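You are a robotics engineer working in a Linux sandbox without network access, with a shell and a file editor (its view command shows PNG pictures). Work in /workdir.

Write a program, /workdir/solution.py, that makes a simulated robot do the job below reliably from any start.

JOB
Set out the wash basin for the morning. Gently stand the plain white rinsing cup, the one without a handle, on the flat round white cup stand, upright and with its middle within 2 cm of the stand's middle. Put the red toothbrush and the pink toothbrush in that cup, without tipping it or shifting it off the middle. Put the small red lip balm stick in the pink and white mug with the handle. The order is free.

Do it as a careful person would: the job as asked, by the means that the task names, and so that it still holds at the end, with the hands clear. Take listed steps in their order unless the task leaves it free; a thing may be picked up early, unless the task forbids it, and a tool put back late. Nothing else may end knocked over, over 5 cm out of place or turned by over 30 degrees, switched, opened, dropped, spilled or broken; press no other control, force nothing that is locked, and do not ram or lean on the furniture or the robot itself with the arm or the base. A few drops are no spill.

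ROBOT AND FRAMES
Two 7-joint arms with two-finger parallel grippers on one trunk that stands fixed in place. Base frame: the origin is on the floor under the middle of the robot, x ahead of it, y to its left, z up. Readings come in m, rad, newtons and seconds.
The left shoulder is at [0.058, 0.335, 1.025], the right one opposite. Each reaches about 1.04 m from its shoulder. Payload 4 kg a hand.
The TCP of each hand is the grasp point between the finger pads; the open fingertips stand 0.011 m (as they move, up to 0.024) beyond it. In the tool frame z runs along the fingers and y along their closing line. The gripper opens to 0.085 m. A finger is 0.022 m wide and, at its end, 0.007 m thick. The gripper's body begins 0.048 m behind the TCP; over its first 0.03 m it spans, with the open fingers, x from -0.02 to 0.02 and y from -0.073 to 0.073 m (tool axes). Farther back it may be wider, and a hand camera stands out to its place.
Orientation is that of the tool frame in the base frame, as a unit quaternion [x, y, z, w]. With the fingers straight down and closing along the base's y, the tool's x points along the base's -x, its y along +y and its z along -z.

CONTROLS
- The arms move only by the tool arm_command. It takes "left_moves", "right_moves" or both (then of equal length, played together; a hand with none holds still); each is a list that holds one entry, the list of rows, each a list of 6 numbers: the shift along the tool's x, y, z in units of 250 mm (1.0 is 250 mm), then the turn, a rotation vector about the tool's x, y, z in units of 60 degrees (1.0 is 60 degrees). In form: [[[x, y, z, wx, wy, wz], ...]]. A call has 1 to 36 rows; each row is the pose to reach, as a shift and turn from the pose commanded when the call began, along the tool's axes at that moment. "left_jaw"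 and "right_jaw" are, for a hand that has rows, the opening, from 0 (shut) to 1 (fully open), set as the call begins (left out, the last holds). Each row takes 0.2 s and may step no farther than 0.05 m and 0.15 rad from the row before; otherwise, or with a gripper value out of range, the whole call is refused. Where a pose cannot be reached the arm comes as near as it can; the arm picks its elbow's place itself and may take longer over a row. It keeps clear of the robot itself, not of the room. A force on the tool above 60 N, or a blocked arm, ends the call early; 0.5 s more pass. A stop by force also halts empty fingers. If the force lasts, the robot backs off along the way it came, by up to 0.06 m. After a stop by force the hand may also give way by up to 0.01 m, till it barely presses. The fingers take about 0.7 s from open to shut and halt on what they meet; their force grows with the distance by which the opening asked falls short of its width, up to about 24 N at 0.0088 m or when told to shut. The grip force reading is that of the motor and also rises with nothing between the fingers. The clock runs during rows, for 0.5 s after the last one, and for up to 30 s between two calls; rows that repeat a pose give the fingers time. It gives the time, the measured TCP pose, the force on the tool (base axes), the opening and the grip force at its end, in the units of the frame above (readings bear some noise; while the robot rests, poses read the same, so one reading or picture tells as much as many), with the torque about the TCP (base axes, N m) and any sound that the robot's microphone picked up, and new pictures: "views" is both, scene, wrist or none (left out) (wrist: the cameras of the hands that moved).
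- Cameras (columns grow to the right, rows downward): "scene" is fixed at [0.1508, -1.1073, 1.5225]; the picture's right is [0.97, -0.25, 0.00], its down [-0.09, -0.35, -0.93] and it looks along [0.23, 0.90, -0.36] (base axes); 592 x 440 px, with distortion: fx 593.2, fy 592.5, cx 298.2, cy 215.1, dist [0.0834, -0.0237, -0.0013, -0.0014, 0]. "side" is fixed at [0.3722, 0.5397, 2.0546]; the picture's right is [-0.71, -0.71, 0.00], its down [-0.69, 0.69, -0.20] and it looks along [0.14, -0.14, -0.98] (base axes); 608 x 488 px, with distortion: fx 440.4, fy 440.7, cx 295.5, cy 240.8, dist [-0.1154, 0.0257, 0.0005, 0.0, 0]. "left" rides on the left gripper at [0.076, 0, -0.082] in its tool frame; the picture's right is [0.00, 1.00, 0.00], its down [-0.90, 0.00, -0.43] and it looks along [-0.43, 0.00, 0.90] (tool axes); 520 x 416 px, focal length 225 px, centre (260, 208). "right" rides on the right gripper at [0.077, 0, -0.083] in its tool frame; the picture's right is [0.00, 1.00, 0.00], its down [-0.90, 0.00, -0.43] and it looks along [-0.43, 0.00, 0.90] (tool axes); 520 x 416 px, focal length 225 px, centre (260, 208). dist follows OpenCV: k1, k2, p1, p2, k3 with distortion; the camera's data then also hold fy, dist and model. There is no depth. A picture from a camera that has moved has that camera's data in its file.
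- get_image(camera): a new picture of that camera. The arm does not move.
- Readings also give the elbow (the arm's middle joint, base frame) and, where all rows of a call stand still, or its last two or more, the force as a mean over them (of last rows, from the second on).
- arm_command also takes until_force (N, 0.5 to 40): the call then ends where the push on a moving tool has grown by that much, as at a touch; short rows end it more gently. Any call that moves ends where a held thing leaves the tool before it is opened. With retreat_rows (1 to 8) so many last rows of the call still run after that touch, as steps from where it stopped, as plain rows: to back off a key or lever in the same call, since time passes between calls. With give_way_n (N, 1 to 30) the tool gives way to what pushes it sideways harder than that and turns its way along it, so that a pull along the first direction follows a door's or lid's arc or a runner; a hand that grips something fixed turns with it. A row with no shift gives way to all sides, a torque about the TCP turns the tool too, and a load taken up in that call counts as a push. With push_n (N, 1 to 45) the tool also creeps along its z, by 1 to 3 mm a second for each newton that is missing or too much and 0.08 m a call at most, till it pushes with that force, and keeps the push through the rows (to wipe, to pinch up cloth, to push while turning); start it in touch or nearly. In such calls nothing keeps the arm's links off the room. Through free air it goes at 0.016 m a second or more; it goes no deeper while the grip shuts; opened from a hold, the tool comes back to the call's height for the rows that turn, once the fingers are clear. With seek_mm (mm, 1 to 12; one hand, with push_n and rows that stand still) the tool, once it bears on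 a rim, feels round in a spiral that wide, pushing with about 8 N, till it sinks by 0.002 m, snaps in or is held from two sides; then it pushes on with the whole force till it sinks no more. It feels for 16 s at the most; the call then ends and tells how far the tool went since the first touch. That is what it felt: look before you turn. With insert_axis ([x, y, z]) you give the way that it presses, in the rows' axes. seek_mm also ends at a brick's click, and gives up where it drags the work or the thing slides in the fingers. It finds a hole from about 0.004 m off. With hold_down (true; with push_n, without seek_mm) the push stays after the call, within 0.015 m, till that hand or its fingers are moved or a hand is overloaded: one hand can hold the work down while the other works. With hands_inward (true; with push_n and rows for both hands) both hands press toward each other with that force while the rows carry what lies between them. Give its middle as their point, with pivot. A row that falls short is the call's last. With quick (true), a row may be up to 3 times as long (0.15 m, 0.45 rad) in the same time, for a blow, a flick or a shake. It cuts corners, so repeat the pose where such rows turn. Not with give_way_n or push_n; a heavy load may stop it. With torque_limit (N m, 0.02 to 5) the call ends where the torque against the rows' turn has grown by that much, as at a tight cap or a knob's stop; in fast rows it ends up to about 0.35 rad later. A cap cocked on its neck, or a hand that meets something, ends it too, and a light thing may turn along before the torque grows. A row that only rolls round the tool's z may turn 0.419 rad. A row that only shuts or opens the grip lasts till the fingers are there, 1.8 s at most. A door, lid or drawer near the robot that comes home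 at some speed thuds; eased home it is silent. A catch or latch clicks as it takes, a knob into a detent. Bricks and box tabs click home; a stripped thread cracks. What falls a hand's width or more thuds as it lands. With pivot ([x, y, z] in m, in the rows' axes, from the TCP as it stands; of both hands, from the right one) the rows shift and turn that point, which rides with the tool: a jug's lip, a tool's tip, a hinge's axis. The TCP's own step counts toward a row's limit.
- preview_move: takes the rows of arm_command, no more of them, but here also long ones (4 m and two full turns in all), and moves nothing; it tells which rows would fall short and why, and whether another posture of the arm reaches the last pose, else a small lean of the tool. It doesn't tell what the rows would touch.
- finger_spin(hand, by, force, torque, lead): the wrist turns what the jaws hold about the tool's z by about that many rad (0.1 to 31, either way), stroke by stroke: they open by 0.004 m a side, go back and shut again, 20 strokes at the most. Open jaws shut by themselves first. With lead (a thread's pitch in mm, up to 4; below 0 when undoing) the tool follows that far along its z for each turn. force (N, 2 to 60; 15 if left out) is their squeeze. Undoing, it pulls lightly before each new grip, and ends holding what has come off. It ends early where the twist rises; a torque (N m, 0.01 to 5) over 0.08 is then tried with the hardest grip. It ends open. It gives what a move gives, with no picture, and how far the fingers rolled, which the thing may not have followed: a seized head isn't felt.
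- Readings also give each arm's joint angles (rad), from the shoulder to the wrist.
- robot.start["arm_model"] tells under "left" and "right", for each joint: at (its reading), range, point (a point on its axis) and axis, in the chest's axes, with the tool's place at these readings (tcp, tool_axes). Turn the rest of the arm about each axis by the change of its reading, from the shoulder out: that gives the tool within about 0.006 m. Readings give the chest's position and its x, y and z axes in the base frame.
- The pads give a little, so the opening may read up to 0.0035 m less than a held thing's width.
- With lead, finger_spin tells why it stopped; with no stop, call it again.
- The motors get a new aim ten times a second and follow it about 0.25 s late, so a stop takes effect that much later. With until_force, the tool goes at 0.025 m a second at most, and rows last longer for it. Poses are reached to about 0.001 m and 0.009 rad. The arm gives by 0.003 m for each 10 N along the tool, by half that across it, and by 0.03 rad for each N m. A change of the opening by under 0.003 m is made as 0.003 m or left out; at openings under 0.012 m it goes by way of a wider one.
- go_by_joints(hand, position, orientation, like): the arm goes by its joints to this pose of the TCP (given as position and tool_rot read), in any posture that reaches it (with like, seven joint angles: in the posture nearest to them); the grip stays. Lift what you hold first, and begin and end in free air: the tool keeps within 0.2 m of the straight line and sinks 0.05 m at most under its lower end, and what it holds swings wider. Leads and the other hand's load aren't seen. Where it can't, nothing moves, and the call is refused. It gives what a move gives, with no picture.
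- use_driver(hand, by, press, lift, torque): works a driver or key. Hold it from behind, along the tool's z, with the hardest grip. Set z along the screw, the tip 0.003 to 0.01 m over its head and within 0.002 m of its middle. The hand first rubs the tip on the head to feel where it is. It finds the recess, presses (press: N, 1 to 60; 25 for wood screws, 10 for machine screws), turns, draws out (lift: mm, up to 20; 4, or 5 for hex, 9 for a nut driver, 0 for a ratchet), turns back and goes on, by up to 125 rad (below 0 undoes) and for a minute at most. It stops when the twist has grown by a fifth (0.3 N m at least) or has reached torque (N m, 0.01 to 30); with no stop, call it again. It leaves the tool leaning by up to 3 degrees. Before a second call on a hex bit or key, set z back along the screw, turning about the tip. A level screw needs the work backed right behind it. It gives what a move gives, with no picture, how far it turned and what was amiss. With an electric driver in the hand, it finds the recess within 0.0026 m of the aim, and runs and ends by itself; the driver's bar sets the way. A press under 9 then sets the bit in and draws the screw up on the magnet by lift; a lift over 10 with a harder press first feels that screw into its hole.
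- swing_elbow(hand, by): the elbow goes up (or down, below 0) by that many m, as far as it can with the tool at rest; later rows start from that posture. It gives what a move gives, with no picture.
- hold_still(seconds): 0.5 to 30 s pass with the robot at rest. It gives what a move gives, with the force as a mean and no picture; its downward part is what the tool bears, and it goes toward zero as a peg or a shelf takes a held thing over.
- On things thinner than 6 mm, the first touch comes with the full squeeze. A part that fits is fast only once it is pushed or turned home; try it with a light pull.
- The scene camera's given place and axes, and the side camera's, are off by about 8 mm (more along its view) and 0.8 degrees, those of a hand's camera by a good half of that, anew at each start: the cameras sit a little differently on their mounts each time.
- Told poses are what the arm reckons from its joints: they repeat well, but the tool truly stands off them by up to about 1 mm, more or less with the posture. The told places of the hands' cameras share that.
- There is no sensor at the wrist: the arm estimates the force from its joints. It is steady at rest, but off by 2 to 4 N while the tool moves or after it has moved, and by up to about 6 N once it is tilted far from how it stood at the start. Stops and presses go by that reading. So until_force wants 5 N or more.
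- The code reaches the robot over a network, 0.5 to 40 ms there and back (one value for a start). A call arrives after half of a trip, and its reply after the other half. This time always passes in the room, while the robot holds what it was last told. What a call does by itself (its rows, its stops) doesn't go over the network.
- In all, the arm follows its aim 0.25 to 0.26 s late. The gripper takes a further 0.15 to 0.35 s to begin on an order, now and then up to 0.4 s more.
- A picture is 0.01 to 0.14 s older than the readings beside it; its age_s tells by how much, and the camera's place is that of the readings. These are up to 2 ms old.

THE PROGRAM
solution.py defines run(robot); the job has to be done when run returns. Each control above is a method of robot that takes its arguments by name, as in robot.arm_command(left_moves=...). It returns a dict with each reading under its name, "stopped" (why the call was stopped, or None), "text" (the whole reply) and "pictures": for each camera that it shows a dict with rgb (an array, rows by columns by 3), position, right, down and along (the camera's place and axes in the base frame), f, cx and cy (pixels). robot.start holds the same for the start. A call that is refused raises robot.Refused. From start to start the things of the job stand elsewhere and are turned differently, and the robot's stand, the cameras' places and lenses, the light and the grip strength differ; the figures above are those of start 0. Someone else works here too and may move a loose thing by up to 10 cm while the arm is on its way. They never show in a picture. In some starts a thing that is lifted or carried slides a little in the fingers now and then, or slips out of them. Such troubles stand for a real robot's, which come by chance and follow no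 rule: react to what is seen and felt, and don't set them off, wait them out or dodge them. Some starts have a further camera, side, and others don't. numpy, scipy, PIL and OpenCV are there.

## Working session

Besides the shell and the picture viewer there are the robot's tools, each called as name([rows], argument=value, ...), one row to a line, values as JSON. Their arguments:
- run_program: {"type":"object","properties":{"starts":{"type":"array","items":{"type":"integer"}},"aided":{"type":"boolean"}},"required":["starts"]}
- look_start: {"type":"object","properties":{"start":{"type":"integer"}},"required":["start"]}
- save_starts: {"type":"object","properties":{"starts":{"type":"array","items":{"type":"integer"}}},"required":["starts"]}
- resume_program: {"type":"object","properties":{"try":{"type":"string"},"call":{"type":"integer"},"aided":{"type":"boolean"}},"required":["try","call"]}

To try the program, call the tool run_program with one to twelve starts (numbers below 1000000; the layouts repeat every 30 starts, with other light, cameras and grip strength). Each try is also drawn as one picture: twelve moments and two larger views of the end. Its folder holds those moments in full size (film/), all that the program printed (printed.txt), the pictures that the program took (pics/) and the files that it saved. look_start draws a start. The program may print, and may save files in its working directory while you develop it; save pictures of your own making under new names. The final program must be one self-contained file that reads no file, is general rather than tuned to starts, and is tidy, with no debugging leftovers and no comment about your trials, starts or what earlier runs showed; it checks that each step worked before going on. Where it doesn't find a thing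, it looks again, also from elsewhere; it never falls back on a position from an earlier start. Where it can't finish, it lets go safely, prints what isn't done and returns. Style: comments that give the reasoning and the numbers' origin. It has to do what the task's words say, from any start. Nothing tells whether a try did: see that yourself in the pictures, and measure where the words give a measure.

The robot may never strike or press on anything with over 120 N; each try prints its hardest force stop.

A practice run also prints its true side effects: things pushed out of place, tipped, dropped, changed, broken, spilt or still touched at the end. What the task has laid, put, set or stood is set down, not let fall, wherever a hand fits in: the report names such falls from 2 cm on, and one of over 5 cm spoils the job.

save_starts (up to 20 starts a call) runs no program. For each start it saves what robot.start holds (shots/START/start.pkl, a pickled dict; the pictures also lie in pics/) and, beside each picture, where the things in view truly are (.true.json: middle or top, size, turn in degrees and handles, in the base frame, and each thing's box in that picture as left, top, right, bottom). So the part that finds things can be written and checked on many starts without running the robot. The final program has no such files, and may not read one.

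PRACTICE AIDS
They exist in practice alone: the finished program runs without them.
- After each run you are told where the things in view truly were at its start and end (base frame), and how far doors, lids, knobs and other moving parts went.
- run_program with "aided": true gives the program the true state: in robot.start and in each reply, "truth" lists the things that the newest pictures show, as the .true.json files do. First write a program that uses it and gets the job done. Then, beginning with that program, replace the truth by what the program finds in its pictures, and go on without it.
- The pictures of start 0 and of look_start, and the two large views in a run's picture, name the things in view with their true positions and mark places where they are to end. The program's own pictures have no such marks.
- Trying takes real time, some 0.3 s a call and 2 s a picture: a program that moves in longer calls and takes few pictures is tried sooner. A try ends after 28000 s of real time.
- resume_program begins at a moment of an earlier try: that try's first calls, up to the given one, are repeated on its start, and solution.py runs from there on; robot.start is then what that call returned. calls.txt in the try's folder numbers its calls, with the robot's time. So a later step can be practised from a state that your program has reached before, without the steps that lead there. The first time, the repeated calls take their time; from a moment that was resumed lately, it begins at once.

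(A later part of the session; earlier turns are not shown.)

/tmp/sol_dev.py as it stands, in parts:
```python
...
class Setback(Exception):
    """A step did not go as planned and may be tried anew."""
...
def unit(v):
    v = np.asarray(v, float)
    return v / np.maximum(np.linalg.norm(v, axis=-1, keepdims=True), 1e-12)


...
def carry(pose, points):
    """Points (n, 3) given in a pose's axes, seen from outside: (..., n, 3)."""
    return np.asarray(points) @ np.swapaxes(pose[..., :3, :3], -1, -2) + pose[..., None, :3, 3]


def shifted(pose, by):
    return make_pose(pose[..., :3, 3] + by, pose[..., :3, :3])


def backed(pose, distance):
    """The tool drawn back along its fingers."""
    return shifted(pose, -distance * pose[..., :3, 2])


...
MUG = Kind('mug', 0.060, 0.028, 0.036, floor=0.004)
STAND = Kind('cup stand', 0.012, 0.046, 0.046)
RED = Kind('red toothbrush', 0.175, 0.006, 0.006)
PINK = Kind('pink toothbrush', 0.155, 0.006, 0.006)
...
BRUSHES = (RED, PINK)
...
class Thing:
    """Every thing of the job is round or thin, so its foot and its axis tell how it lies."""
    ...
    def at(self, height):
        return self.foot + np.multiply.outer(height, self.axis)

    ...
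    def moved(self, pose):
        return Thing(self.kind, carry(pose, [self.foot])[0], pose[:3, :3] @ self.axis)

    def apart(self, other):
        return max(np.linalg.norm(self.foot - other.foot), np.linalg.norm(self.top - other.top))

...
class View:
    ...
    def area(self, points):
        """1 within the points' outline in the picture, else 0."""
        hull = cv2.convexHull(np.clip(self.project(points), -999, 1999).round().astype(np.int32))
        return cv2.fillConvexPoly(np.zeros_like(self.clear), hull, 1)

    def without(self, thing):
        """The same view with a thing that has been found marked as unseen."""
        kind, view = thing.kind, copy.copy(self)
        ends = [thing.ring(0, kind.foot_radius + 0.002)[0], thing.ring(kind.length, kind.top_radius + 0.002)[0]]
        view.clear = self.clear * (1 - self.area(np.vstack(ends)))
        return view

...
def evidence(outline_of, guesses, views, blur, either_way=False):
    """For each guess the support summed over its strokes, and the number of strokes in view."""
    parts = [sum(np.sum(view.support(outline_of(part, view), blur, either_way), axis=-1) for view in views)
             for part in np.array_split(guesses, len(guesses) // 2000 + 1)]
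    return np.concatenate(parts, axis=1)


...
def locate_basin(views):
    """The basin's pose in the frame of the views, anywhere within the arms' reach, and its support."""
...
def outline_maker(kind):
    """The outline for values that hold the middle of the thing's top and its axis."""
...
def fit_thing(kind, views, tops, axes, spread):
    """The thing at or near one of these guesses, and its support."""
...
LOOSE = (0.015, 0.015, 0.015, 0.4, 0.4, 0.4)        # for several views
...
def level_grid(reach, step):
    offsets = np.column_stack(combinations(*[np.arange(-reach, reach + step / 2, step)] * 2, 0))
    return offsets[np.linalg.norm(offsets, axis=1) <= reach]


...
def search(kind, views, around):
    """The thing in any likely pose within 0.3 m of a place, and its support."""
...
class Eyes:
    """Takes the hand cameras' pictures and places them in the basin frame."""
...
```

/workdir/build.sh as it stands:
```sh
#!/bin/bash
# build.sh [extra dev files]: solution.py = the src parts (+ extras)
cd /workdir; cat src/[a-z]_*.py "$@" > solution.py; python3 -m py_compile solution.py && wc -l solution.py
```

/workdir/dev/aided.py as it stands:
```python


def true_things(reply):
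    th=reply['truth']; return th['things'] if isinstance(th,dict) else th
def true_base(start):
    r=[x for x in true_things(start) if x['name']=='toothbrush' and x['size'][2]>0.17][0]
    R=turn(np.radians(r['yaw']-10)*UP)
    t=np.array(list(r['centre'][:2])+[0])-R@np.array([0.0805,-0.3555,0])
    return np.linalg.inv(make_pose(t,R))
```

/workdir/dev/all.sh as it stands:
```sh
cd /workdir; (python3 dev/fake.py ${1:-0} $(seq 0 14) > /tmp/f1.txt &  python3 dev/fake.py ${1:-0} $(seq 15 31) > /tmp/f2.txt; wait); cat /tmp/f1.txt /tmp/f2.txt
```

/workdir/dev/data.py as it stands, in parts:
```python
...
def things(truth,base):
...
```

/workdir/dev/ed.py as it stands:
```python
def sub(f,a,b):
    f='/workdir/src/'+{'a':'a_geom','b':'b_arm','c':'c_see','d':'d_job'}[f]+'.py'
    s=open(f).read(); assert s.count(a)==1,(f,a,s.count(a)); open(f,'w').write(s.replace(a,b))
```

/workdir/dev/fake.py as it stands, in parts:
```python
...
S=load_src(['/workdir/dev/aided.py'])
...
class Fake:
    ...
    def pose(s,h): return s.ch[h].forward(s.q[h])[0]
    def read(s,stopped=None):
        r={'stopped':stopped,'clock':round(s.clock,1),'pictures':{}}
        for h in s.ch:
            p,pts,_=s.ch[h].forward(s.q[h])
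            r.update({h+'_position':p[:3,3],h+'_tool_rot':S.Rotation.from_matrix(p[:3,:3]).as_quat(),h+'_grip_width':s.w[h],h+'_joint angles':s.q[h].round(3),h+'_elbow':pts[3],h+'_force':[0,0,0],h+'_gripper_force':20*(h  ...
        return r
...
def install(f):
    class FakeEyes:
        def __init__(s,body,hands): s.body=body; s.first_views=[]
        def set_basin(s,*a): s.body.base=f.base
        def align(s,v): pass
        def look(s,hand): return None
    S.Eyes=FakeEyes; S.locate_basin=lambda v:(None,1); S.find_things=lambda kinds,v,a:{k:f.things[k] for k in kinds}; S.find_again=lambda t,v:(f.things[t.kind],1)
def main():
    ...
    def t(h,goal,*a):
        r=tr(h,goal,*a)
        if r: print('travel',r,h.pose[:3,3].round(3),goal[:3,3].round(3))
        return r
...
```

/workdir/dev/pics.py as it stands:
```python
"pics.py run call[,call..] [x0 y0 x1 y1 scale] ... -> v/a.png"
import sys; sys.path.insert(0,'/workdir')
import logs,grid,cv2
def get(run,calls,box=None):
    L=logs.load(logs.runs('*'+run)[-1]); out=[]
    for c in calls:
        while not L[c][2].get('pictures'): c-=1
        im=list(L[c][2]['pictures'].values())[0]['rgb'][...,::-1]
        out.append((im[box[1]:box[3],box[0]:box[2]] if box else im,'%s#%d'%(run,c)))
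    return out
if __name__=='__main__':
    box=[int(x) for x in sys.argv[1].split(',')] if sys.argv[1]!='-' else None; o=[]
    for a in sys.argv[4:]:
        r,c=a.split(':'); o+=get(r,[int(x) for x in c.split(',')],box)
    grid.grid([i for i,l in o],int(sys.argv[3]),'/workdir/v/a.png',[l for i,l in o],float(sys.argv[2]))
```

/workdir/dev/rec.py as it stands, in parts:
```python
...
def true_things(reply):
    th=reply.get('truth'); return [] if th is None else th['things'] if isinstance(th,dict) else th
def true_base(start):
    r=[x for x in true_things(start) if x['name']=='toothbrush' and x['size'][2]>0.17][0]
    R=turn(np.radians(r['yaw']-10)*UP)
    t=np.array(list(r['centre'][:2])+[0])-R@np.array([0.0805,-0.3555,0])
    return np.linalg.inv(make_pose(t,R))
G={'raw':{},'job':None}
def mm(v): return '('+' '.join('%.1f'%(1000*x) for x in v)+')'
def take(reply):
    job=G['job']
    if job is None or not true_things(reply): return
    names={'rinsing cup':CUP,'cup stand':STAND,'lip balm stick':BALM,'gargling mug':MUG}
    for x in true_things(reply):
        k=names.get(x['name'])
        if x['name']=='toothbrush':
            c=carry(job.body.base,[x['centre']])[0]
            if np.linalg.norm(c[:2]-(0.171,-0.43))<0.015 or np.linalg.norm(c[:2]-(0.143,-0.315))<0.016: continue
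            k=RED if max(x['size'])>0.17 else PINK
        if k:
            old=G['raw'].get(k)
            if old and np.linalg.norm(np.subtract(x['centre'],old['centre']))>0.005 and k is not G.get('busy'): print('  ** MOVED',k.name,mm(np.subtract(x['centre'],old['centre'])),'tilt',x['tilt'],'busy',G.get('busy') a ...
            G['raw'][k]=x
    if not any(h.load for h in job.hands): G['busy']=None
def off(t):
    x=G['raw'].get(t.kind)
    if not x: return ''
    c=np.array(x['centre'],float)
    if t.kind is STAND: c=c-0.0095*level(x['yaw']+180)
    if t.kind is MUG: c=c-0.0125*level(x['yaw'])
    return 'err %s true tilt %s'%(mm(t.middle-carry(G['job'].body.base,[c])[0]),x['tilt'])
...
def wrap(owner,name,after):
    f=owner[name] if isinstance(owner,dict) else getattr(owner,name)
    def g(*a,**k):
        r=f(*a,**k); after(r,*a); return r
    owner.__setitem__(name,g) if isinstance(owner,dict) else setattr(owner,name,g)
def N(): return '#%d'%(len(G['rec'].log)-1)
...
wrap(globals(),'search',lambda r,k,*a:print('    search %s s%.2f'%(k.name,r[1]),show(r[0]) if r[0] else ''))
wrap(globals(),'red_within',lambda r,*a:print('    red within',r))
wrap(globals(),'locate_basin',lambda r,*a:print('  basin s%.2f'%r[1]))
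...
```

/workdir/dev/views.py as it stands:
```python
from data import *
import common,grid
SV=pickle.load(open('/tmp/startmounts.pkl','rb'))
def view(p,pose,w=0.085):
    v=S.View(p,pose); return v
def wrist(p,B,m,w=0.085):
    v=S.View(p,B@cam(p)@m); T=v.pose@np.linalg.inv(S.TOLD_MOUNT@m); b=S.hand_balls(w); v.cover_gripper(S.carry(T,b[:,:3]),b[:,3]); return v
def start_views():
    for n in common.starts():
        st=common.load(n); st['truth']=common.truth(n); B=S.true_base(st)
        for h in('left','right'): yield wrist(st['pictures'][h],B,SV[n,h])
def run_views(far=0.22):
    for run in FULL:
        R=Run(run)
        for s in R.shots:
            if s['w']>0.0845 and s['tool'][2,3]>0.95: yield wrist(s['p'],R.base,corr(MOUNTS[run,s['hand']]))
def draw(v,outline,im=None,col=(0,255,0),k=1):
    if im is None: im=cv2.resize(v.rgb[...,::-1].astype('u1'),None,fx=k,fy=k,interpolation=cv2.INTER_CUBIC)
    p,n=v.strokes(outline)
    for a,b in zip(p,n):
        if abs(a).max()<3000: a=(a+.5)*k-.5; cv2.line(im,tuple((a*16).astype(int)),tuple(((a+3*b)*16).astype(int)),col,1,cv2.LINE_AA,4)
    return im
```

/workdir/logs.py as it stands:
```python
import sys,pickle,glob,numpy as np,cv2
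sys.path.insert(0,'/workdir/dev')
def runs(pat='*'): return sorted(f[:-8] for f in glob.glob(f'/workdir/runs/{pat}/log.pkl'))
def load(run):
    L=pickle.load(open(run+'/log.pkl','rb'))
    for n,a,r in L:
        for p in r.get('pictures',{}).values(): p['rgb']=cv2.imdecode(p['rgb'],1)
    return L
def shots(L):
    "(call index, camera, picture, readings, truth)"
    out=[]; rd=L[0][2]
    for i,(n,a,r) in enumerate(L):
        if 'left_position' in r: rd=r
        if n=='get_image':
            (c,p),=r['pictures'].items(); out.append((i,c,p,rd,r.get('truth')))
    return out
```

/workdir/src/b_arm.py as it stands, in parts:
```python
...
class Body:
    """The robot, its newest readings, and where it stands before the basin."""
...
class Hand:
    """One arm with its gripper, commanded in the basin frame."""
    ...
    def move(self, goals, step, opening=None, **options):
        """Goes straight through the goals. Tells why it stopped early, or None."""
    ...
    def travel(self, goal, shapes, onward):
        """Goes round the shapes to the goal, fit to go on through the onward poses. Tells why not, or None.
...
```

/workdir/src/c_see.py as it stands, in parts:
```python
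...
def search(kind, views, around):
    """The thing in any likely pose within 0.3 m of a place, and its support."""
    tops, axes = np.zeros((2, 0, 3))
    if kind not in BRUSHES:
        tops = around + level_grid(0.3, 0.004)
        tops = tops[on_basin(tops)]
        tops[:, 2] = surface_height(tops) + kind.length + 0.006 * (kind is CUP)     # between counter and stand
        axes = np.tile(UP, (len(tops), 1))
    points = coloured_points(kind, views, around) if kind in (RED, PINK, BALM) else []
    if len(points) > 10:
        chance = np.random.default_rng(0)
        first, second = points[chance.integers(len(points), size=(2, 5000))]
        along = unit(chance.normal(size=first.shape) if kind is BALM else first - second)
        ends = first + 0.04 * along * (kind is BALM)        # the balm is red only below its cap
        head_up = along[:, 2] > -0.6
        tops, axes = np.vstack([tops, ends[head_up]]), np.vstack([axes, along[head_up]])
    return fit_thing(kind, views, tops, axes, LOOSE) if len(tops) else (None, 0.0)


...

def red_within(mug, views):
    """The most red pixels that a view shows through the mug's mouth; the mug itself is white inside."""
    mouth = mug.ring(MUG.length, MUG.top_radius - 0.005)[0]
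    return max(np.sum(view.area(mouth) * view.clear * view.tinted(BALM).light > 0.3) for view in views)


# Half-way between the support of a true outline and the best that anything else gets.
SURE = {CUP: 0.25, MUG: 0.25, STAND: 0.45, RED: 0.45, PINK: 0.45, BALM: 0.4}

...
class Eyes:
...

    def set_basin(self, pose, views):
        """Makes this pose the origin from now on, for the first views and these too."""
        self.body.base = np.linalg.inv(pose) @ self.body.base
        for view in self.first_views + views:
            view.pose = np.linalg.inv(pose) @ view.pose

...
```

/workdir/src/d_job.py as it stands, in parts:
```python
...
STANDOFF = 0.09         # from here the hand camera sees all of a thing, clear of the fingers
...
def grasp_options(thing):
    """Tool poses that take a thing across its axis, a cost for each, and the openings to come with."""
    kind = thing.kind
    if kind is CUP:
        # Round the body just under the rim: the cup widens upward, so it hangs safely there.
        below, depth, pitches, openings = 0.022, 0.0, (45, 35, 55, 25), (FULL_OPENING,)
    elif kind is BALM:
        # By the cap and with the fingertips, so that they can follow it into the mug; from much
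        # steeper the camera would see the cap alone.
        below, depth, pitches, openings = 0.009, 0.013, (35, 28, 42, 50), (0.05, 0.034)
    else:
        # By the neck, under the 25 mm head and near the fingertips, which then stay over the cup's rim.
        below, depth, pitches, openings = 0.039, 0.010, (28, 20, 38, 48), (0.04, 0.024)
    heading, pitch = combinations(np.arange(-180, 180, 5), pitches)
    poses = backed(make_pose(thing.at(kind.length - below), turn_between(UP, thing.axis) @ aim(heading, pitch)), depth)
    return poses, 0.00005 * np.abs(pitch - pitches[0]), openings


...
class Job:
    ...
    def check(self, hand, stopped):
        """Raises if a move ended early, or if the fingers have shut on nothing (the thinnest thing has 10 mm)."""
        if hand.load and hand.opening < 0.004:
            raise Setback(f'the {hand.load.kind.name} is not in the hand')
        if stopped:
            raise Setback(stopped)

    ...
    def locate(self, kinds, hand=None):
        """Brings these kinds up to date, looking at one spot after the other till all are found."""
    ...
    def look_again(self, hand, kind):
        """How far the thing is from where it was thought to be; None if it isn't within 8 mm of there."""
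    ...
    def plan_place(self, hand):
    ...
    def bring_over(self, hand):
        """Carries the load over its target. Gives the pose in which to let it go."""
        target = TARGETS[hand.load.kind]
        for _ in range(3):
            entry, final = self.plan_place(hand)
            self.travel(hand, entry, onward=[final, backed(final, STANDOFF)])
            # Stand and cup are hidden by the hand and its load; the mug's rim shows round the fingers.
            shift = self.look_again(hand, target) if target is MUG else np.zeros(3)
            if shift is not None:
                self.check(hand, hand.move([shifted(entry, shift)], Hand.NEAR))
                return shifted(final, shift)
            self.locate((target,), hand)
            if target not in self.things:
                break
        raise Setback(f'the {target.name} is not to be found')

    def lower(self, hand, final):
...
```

View /workdir/v/a.png

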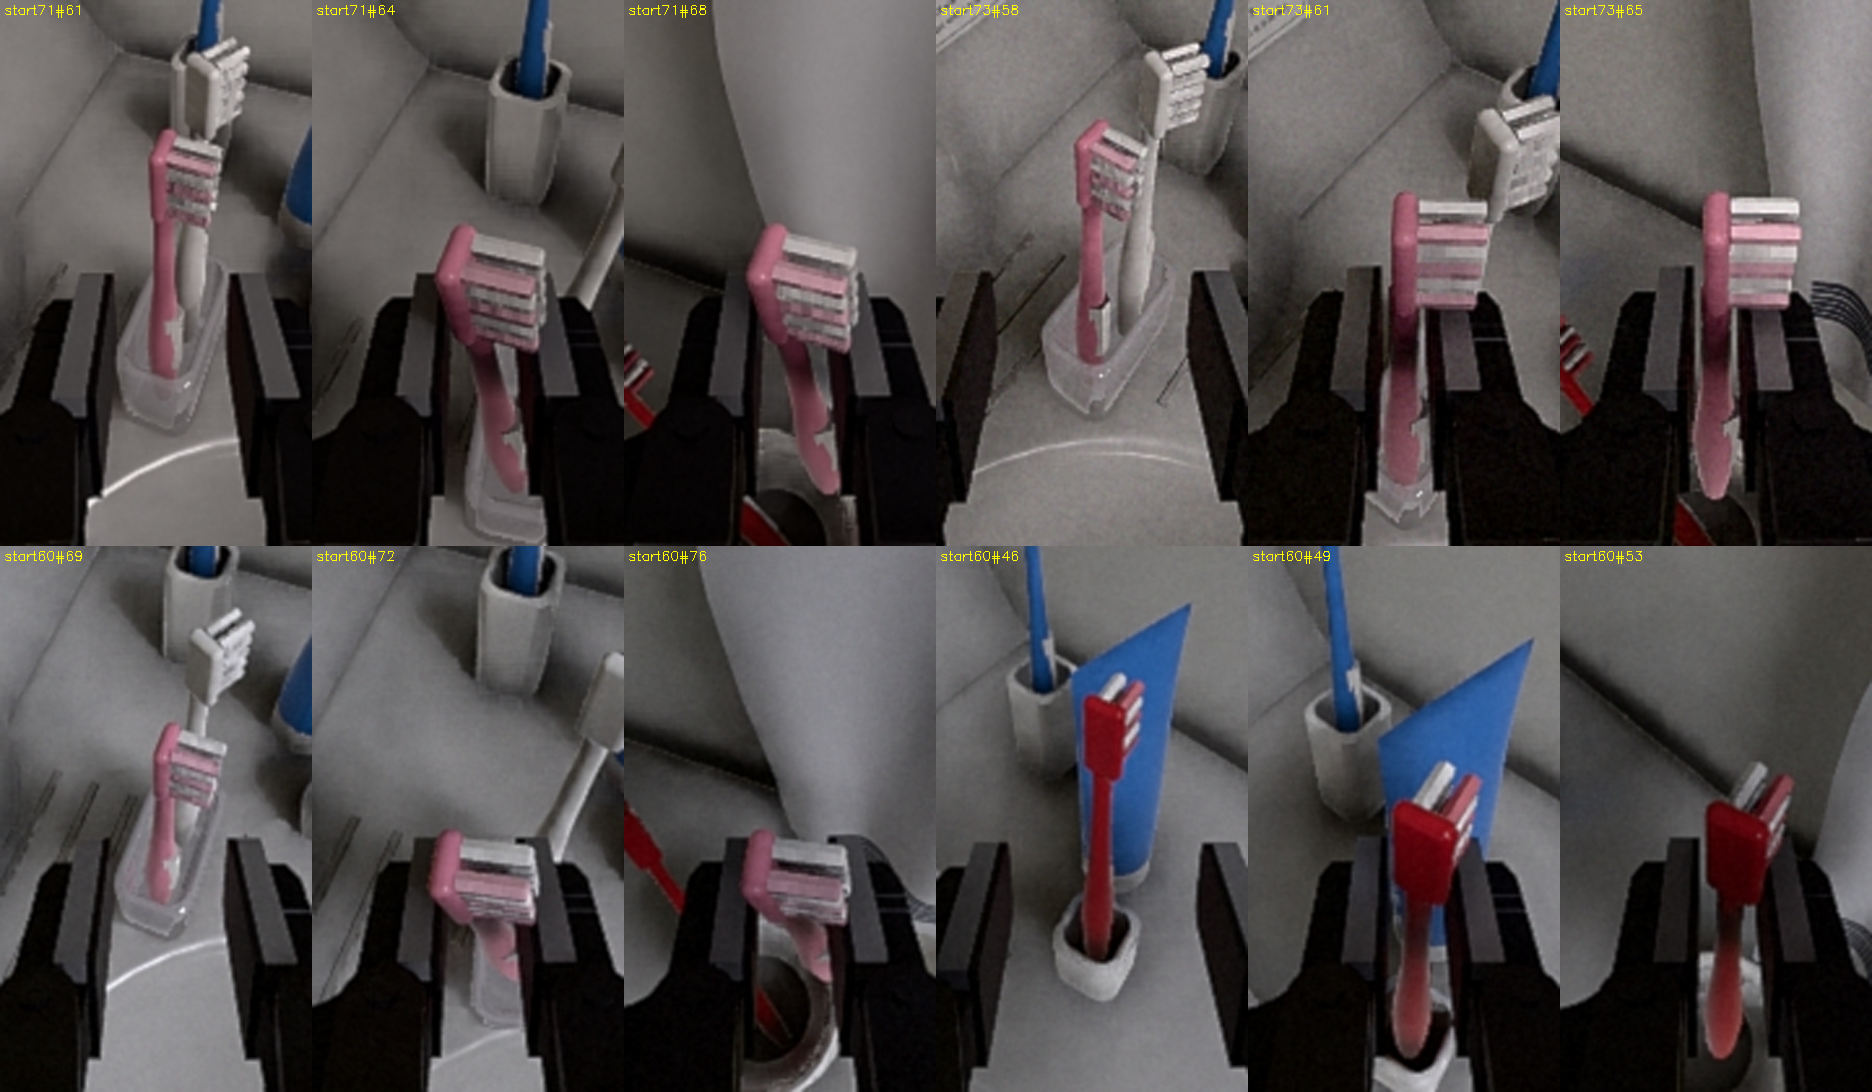

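```bash
cd /workdir && echo 83; sed -n '/grasp lip/,$p' runs/009_start83/debug.txt | cut -c1-130 | head -24; echo 85; grep -n "pink" runs/009_start85/debug.txt | cut -c1-130| head -7; echo; for s in 60 61 65 69 71 73 83 85; do echo $s $(grep " down \(rins\|red\|lip\)" runs/009_start$s/debug.txt | sed 's/.* down \([a-z]*\) .* t\([0-9]*\) err \(.*\) true tilt \([0-9]*\) w \(.*\)/\1 \3 t\2\/\4 \5;/'); done; echo; grep -h "search" runs/009*/debug.txt | awk '{for(i=2;i<=NF;i++) if($i ~ /^s-?[0-9]\./){k=$2$3; v=substr($i,2); a[k]=a[k]" "v}} END{for(k in a) print k,a[k]}' | while read k v; do echo $k $(echo $v | tr ' ' '\n' | sort -n | head -8); done; grep -h "again.*\(lip\|mug\)" runs/009*/debug.txt | awk '{printf "%s %s, ", $8,$3}'; grep -h "map off" runs/009*/debug.txt | tr -d "'[]" | sed 's/map off//' | paste - -; grep -h "red within" runs/009*/debug.txt | awk '{printf "%s ",$3}'
```

```text
83
  grasp lip balm left heading 55 pitch 35 opening 0.05 gap 0.0065
  again #121 s0.72 shift (0.3 -1.1 -0.0) lip balm (48.7 457.2 824.0) t0 err (0.4 -0.3 -0.0) true tilt 0
  again #123 s0.68 shift (-0.1 0.0 -0.0) lip balm (48.6 457.3 824.0) t0 err (0.3 -0.2 -0.0) true tilt 0
    #126 gripped lip balm (48.8 457.2 824.0) t0 err (-0.2 0.4 -0.0) true tilt 0 w 0.0168
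  place heading 70 pitch 35 lean to 60 gap 0.0063
  again #129 s0.00 shift (7.1 -0.2 0.0) mug (-21.2 439.7 820.0) t0 err (6.7 -0.1 0.0) true tilt 0
    search mug s0.85 mug (-27.4 440.2 819.6) t2 err (0.4 0.4 -0.4) true tilt 0
  found #135 mug (-27.8 438.9 820.0) t0 err (0.0 -0.9 0.0) true tilt 0
  place heading 70 pitch 35 lean to 60 gap 0.0063
  again #137 s0.01 shift (5.8 0.3 0.0) mug (-22.0 439.2 820.0) t0 err (5.8 -0.6 0.0) true tilt 0
    search mug s0.86 mug (-26.9 440.8 818.8) t2 err (0.9 1.0 -1.2) true tilt 0
  found #143 mug (-27.8 438.9 820.0) t0 err (0.0 -0.9 0.0) true tilt 0
  place heading 70 pitch 35 lean to 60 gap 0.0063
  again #145 s0.08 shift (-0.3 0.2 -0.0) mug (-28.1 439.1 820.0) t0 err (-0.3 -0.7 0.0) true tilt 0
    search mug s0.87 mug (-27.6 440.2 819.6) t2 err (0.2 0.4 -0.4) true tilt 0
  found #151 mug (-27.9 438.9 820.0) t0 err (-0.1 -0.9 0.0) true tilt 0
   -- call 155 stopped in row 10 (left hand): the force on the tool changed by as much as was asked; the commanded pose now lies o
    lowered to (0.4 -0.4 -0.1) [-0.3  1.2  3.9]
    #156 down lip balm (49.1 456.9 823.9) t0 err (0.2 0.1 -0.1) true tilt 0 w 0.0168
Setback with the lip balm: the mug is not to be found
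    search mug s0.86 mug (-27.2 440.3 819.7) t2 err (0.6 0.5 -0.3) true tilt 0
    red within 0
    search lip balm s0.77 lip balm (51.1 459.2 820.8) t0 err (2.1 2.4 -3.2) true tilt 0
  found #165 mug (-27.7 439.1 820.0) t0 err (0.1 -0.7 0.0) true tilt 0
85
4:    search pink toothbrush s0.70 pink toothbrush (146.7 -284.8 873.2) t1 err (3.1 1.9 -1.8) true tilt 0
8:  found #11 pink toothbrush (147.5 -285.1 873.2) t0 err (3.9 1.6 -1.8) true tilt 0
20:    search pink toothbrush s0.74 pink toothbrush (147.6 -284.9 873.3) t0 err (4.0 1.8 -1.7) true tilt 0
24:  found #36 pink toothbrush (147.6 -285.0 873.3) t0 err (3.9 1.7 -1.7) true tilt 0
36:    search pink toothbrush s0.53 pink toothbrush (149.2 -281.8 845.4) t6 err (5.6 4.8 -29.6) true tilt 0
40:  found #59 pink toothbrush (149.1 -283.9 845.0) t0 err (5.5 2.8 -30.0) true tilt 0
43:  grasp pink toothbrush left heading -35 pitch 28 opening 0.024 gap 0.0035

60 rinsing (-0.5 -0.6 -0.3) t0/1 0.0703; red (-0.5 3.1 -0.1) t20/20 0.0132; lip (-0.5 -0.7 -0.0) t0/1 0.0168;
61 rinsing (0.6 -0.1 -0.9) t0/1 0.0704; red (-1.9 4.3 0.5) t20/20 0.0136; lip (0.4 0.5 -0.3) t0/1 0.0168;
65 rinsing (1.0 -0.1 -0.7) t0/1 0.0705; red (0.4 2.9 1.7) t20/20 0.0135; lip (-0.1 0.2 0.1) t0/0 0.0167;
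69 rinsing (0.1 -0.1 -0.8) t0/0 0.0699; red (-1.4 3.7 0.9) t20/20 0.0136; lip (0.2 -0.1 0.3) t0/0 0.0168;
71 rinsing (1.1 0.3 -0.7) t0/1 0.0703; red (1.9 3.2 -1.6) t21/21 0.0137; lip (-1.0 -0.7 -0.1) t0/0 0.0168;
73 rinsing (0.8 -0.5 -0.6) t0/1 0.0703; red (0.4 3.2 1.1) t20/23 0.0132; lip (-0.5 0.4 0.4) t0/0 0.0168;
83 rinsing (0.2 -0.0 -0.7) t0/1 0.0703; red (-0.5 3.4 0.6) t20/20 0.0137; lip (0.2 0.1 -0.1) t0/0 0.0168; lip (-0.7 -0.0 0.0) t0/0 0.0168;
85 rinsing (0.9 0.6 -0.6) t0/0 0.0708; red (0.1 3.5 -2.8) t20/20 0.0132; lip (-0.7 -0.7 0.1) t0/0 0.0168;

mugs0.81 0.81
cupstand 0.53 0.53 0.54 0.55 0.56 0.56 0.57 0.57
rinsingcup 0.56 0.56 0.59 0.60 0.61 0.61 0.62 0.65
mugs0.83 0.83 0.83
mugs0.74 0.74
mugs0.84 0.84 0.84 0.84 0.84 0.84
lipbalm 0.67 0.69 0.70 0.72 0.75 0.75 0.76 0.76
mugs0.85 0.85 0.85
mugs0.86 0.86 0.86 0.86 0.86 0.86 0.86
mugs0.77 0.77
mugs0.78 0.78
mugs0.87 0.87 0.87
mugs0.88 0.88
mugs0.79 0.79
mugs0.89 0.89
pinktoothbrush 0.53 0.60 0.64 0.67 0.69 0.70 0.70 0.70
redtoothbrush 0.77 0.78 0.79 0.80 0.86 0.86 0.86 0.86
lip s0.62, lip s0.63, mug s0.19, lip s0.60, lip s0.59, mug s0.33, lip s0.73, lip s0.71, mug s0.08, mug s0.15, lip s0.69, lip s0.63, mug s0.30, lip s0.76, lip s0.71, mug s0.09, mug s0.10, mug s0.21, lip s0.69, lip s0.46, mug s0.09, mug s0.23, lip s0.72, lip s0.68, mug s0.00, mug s0.01, mug s0.08, lip s0.67, lip s0.61, mug s0.13, lip s0.64, lip s0.49, mug s0.27,    (-0.2 -1.0), (0.6 -1.0)	   (2.1 -0.1), (0.2 -0.1)
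   (0.6 0.4), (0.7 0.4)	   (1.3 1.1), (-1.1 1.1)
   (-2.1 0.9), (4.2 0.9)	   (0.5 0.4), (1.4 0.4)
   (0.1 -0.3), (0.8 -0.3)	   (2.1 0.0), (-0.6 0.0)
   (-3.7 2.0), (10.3 1.8)	   (6.6 -1.3), (2.1 -1.3)
   (-2.8 -0.9), (9.4 -1.0)	   (-1.6 0.7), (8.9 0.7)
   (-2.1 0.8), (3.5 0.8)	   (2.0 0.6), (-0.3 0.6)
   (1.6 -1.1), (2.3 -1.1)	   (-1.0 1.7), (3.8 1.7)
0 122 0 117 0 118 0 130 0 130 0 119 0 0 157 0 124 
```

```bash
cd /workdir && A=""; for s in 60 65 71 83; do c=$(grep "again.*mug" runs/009_start$s/debug.txt | head -1 | awk '{print substr($2,2)}'); A="$A start$s:$c"; done; for s in 60 65 71 83; do c=$(grep "over red" runs/009_start$s/debug.txt | head -1 | awk '{print substr($1,2)}'); A="$A start$s:$c"; done; python3 dev/pics.py 150,170,370,400 1.7 4 $A
```

```text
(no output)
```

View /workdir/v/a.png

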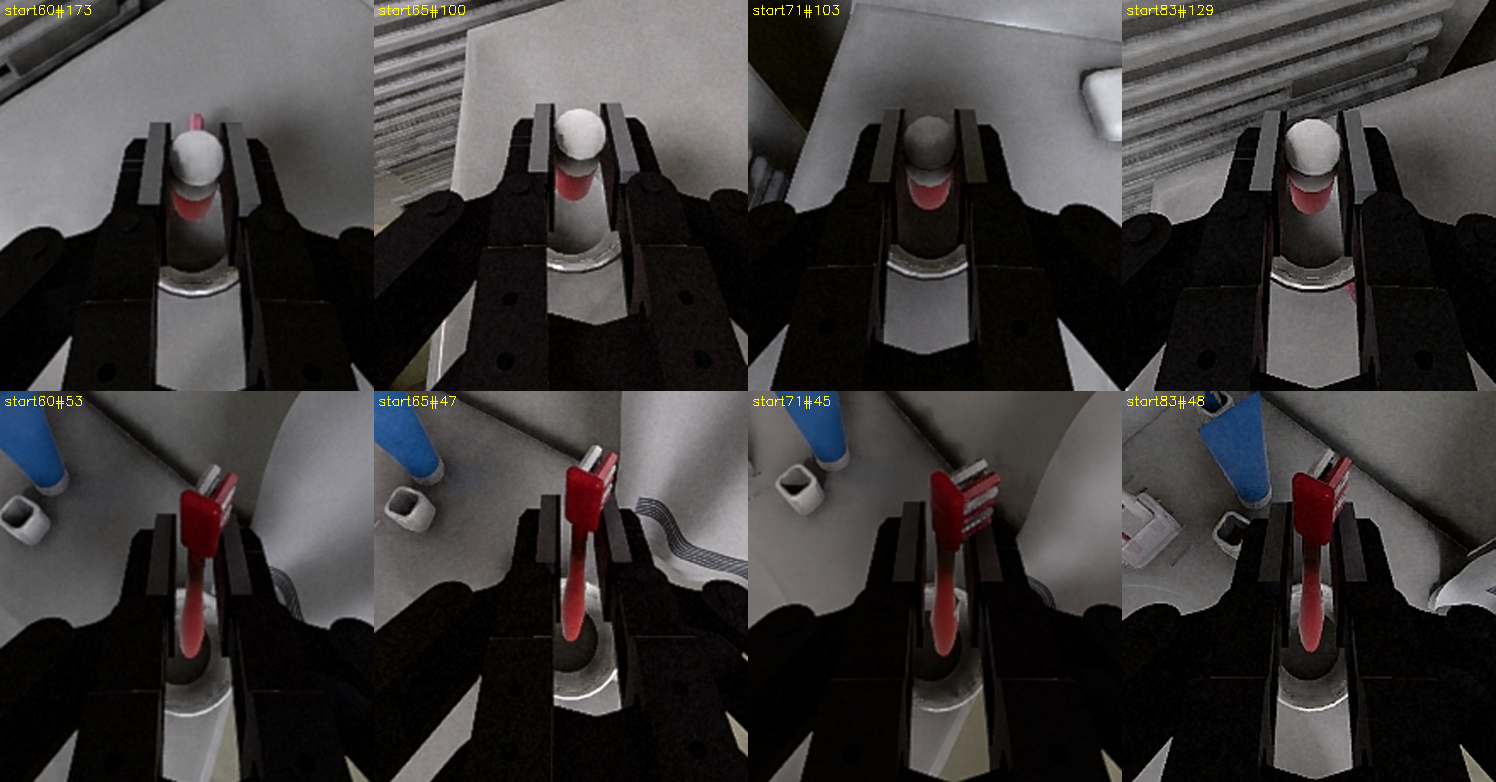

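```bash
cd /workdir && python3 - <<'E'
import sys; sys.path.insert(0,'dev')
from ed import sub
sub('d',"""        # By the neck, under the 25 mm head and near the fingertips, which then stay over the cup's rim.
        below, depth, pitches, openings = 0.039,""","""        # By the neck, with the pads clear of the 28 mm head, whose bristles would tip it, and near
        # the fingertips, which then stay over the cup's rim.
        below, depth, pitches, openings = 0.049,""")
sub('c',"""    return fit_thing(kind, views, tops, axes, LOOSE) if len(tops) else (None, 0.0)
""","""    if not len(tops):
        return None, 0.0
    thing, support = fit_thing(kind, views, tops, axes, LOOSE)
    if kind in BRUSHES:     # the line of a brush is found more easily than its end
        return fit_thing(kind, views, thing.at(kind.length + np.arange(-0.06, 0.061, 0.002)), thing.axis, LOOSE)
    return thing, support
""")
sub('c',"STAND: 0.45,","STAND: 0.4,")
sub('c',"""def red_within(""","""def rim_support(vessel, view):
    \"\"\"The best support for what is in view of a vessel's rim, within 6 mm of its place; 1 if none is.\"\"\"
    guesses = np.concatenate(np.broadcast_arrays(vessel.top + level_grid(0.006, 0.001), vessel.axis), axis=-1)
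    support, seen = evidence(outline_maker(vessel.kind), guesses, [view], 0.8)
    return np.max(support / np.maximum(seen, 4)) if np.median(seen) > 4 else 1.0


def red_within(""")
sub('c',"""    def set_basin(self""","""    def look_through(self, hand):
        \"\"\"A view of only what shows between the fingers, past the load.\"\"\"
        view, half = self.look(hand), hand.opening / 2 + 0.0005
        slots = [[(x, y, z) for y in (-half, half) for z in (-0.045, 0.03)] for x in (-0.011, 0.011)]
        view.clear = np.prod([view.area(carry(hand.pose, slot)) for slot in slots], axis=0)
        return view.without(hand.load.moved(hand.pose))

    def set_basin(self""")
sub('d',"""        for _ in range(3):
            entry, final = self.plan_place(hand)
            self.travel(hand, entry, onward=[final, backed(final, STANDOFF)])
            # Stand and cup are hidden by the hand and its load; the mug's rim shows round the fingers.
            shift = self.look_again(hand, target) if target is MUG else np.zeros(3)
            if shift is not None:
                self.check(hand, hand.move([shifted(entry, shift)], Hand.NEAR))
                return shifted(final, shift)
            self.locate((target,), hand)
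            if target not in self.things:
                break
        raise Setback(f'the {target.name} is not to be found')
""","""        sure = target is STAND      # the cup hides it, and would take no harm beside it
        for _ in range(3):
            entry, final = self.plan_place(hand)
            self.travel(hand, entry, onward=[final, backed(final, STANDOFF)])
            before = self.things[target]
            if sure or rim_support(before, self.eyes.look_through(hand)) > 0.3:
                return final
            self.locate((target,), hand)
            if target not in self.things:
                break
            sure = self.things[target].apart(before) < 0.015
        raise Setback(f'the {target.name} is no longer where it was')
""")
s=open('dev/rec.py').read()
a=s.index("    for x in true_things(reply):\n        k=names"); b=s.index("def off(t)")
s=s[:a]+'''    short=[x for x in true_things(reply) if x['name']=='toothbrush' and max(x['size'])<0.17]
    for x in true_things(reply):
        k=names.get(x['name'],x['name'] if 'toothbrush stand' in x['name'] or 'tube' in x['name'] or 'soap' in x['name'] else None)
        if x['name']=='toothbrush':
            c=carry(job.body.base,[x['centre']])[0]
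            if max(x['size'])>0.17: k='blue' if np.linalg.norm(c[:2]-(0.171,-0.43))<0.02 else RED
            elif len(short)==2: k=PINK if x is short[0] else 'white'
            else: k='white' if np.linalg.norm(c[:2]-(carry(job.body.base,[G['raw']['white']['centre']])[0][:2] if 'white' in G['raw'] else (0.143,-0.315)))<0.014 else PINK
        if k:
            old=G['raw'].get(k)
            if old and (np.linalg.norm(np.subtract(x['centre'],old['centre']))>0.004 or isinstance(k,str) and abs(x['yaw']-old['yaw'])>5) and k is not G.get('busy'): print('  **',N(),'MOVED',getattr(k,'name',k),mm(np.subtract(x['centre'],old['centre'])),'yaw',x['yaw']-old['yaw'],'tilt',x['tilt'],'busy',G.get('busy') and G['busy'].name)
            G['raw'][k]=x
    if not any(h.load for h in job.hands): G['busy']=None
'''+s[b:]
s=s.replace("wrap(globals(),'red_within'","wrap(globals(),'rim_support',lambda r,t,v:print('    rim',N(),t.kind.name,'%.2f'%r))\nwrap(globals(),'red_within'")
open('dev/rec.py','w').write(s)
s=open('dev/fake.py').read()
s=s.replace("def look(s,hand): return None","def look(s,hand): return None\n        look_through=look").replace("S.Eyes=FakeEyes;","S.Eyes=FakeEyes; S.rim_support=lambda *a:1;")
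open('dev/fake.py','w').write(s)
E
cat > dev/replay.py <<'E'
"Eyes on a logged run: R=Replay('009_start60'); R.view(call)"
import sys,re; sys.path.insert(0,'/workdir/dev')
from views import *
class Replay:
    def __init__(s,name):
        s.path=logs.runs('*'+name)[-1]; s.L=logs.load(s.path); s.start=s.L[0][2]; s.text=open(s.path+'/debug.txt').read()
        s.body=S.Body(s); s.hands={n:S.Hand(s.body,n) for n in('left','right')}; s.eyes=S.Eyes(s.body,list(s.hands.values()))
        s.eyes.set_basin(np.linalg.inv(S.true_base(s.start)) if 'truth' in s.start else S.locate_basin(s.eyes.first_views)[0],[])
        s.shots=[i for i,(n,a,r) in enumerate(s.L) if n=='get_image']
    def go(s,i):
        s.i=i; s.body.readings=[r for n,a,r in s.L[:i] if 'left_position' in r][-1]; return s.hands[s.L[i][1]['camera']]
    def get_image(s,camera): return s.L[s.i][2]
    def view(s,i): return s.eyes.look(s.go(i))
    def survey(s,i): return [s.view(j) for j in s.shots if j<=i][-3:] if 0 else [s.view(j) for j in [j for j in s.shots if j<=i][-3:]]
    def true(s,i): return things(s.L[i][2].get('truth'),s.body.base)
    def calls(s,pat): return [int(x) for x in re.findall(r'#(\d+) '+pat,s.text)]
E
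cat > /tmp/m.py <<'E'
import sys; sys.path.insert(0,'/workdir/dev')
from replay import *
rng=np.random.default_rng(0)
for n in (60,61,65,69,71,73,83,85):
    R=Replay('009_start%d'%n); o=[]
    for k,tk,pat in ((S.RED,S.CUP,'red'),(S.PINK,S.CUP,'pink'),(S.BALM,S.MUG,'lip')):
        i=R.calls('over '+pat)[0]; g=R.calls('gripped '+pat)[0]; h=R.go(g); c={S.RED:(0.0793,-0.3519,0.8855),S.PINK:(0.1443,-0.285,0.8755)}.get(k) or R.true(g)[k][0]
        ld=S.Thing(k,c-S.UP*k.length/2,S.UP).moved(np.linalg.inv(h.pose)); h.load=ld
        h=R.go(i); P=h.pose; v=R.eyes.look_through(h); t=S.Thing(tk,R.true(i)[tk][0]-S.UP*tk.length/2,S.UP); a=S.unit(P[:3,2]*(1,1,0))
        neg=[S.rim_support(S.Thing(tk,t.foot+d*a,S.UP),v) for d in (0.02,0.035,0.05)]
        h=R.go(g); neg.append(S.rim_support(t.moved(h.pose@np.linalg.inv(P)),R.eyes.look_through(h)))
        o.append('%.2f (%s)'%(S.rim_support(t,v),' '.join('%.2f'%x for x in neg))); h.load=None
    print(n,*o)
R=Replay('009_start85'); print(S.search(S.PINK,R.survey(59),np.array([0.03,-0.36,0.86])))
E
python3 /tmp/m.py
```

```text
60 0.71 (0.16 -0.05 1.00 -0.03) 0.67 (-0.09 0.08 1.00 0.10) 0.85 (0.04 1.00 1.00 0.06)
61 1.00 (0.14 0.16 1.00 1.00) 0.66 (-0.01 0.07 1.00 -0.00) 0.84 (0.01 1.00 1.00 -0.00)
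65 1.00 (-0.03 0.19 1.00 1.00) 0.83 (0.21 1.00 1.00 0.11) 0.65 (-0.04 1.00 1.00 0.06)
69 0.76 (-0.03 -0.12 1.00 0.05) 0.68 (0.26 1.00 1.00 0.09) 0.84 (-0.12 1.00 1.00 -0.04)
71 0.68 (0.15 0.09 1.00 -0.04) 0.62 (0.05 0.02 -0.08 -0.04) 0.86 (0.13 1.00 1.00 0.06)
73 0.64 (0.10 0.13 -0.08 0.17) 1.00 (0.13 0.23 1.00 1.00) 0.73 (-0.04 1.00 1.00 -0.13)
83 0.70 (0.19 -0.12 1.00 0.08) 0.69 (0.02 0.10 1.00 0.05) 0.75 (-0.08 1.00 1.00 -0.01)
85 0.83 (0.10 -0.01 1.00 0.07) 0.63 (0.02 0.10 1.00 0.11) 0.71 (-0.07 1.00 1.00 0.01)
(Thing(kind=Kind(name='pink toothbrush', length=0.155, foot_radius=0.006, top_radius=0.006, floor=0.0), foot=array([ 0.1454, -0.2827,  0.7957]), axis=array([ 0.0048, -0.0122,  0.9999])), np.float64(0.7355862958460921))
```

```bash
cd /workdir && sed -i 's/look_through(hand)) > 0.3:/look_through(hand)) > 0.42:      # 0.6 to 0.9 if it is there/' src/d_job.py && python3 dev/fake.py 1 1 23 | cut -c1-100 && ./build.sh dev/rec.py && cat > dev/sum.py <<'E'
import sys,glob,re
for f in sorted(glob.glob('/workdir/runs/%s*/debug.txt'%sys.argv[1])):
    o=[]
    for l in open(f):
        m=re.search(r'(gripped|over|down) (\w+) .* t(\d+) err \((.*)\) true tilt (\d+) w (.*)',l)
        if m:
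            e=[float(x) for x in m[4].split()]; n=sum(x*x for x in e)**.5
            if n>(5.5 if m[2] in('red','pink') else 2.5) or abs(int(m[3])-int(m[5]))>3: o.append('%s %s (%s) t%s/%s w%s;'%(m[1],m[2],m[4],m[3],m[5],m[6]))
        if l.startswith('   --'): o.append('force@%s;'%l.split()[2])
        m=re.search(r'rim (#\d+) .* ([-\d.]+)$',l)
        if m and float(m[2])<0.55: o.append('rim%s %s;'%(m[1],m[2]))
        m=re.search(r'again (#\d+) s([-\d.]+)',l)
        if m and float(m[2])<0.35: o.append('again%s %s;'%(m[1],m[2]))
    print(f.split('/')[-2],*o)
E
```

```text
1 clock 197 room 0.32 gap 0.006 cpu 13 joints 29 laden 0 ['travel no clear way [-0.145 -0.271  0.998
  grasp rinsing cup left heading -60 pitch 45 opening 0.085 gap 0.0072
  place heading -60 pitch 45 lean to -61 gap 0.0215
  grasp red toothbrush left heading -50 pitch 28 opening 0.04 gap 0.0186
  place heading -56 pitch 46 lean to -30 gap 0.0191
  grasp pink toothbrush left heading -55 pitch 20 opening 0.04 gap 0.0069
  place heading -52 pitch 18 lean to 60 gap 0.0136
travel no clear way [-0.145 -0.271  0.998] [-0.008 -0.195  1.03 ]
  grasp lip balm left heading 5 pitch 35 opening 0.05 gap 0.0240
  place heading 40 pitch 35 lean to 46 gap 0.0062
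23 clock 185 room 0.17 gap 0.006 cpu 9 joints 24 laden 0 ['travel no clear way [-0.145 -0.271  0.998
  grasp rinsing cup left heading -60 pitch 45 opening 0.085 gap 0.0072
  place heading -60 pitch 45 lean to -55 gap 0.0442
  grasp red toothbrush left heading -50 pitch 28 opening 0.04 gap 0.0186
  place heading -52 pitch 48 lean to -45 gap 0.0251
  grasp pink toothbrush left heading -55 pitch 20 opening 0.04 gap 0.0069
  place heading -62 pitch 19 lean to 45 gap 0.0129
travel no clear way [-0.145 -0.271  0.998] [-0.008 -0.195  1.03 ]
  grasp lip balm left heading 55 pitch 35 opening 0.05 gap 0.0061
  place heading 70 pitch 35 lean to -130 gap 0.0062
1423 solution.py
```

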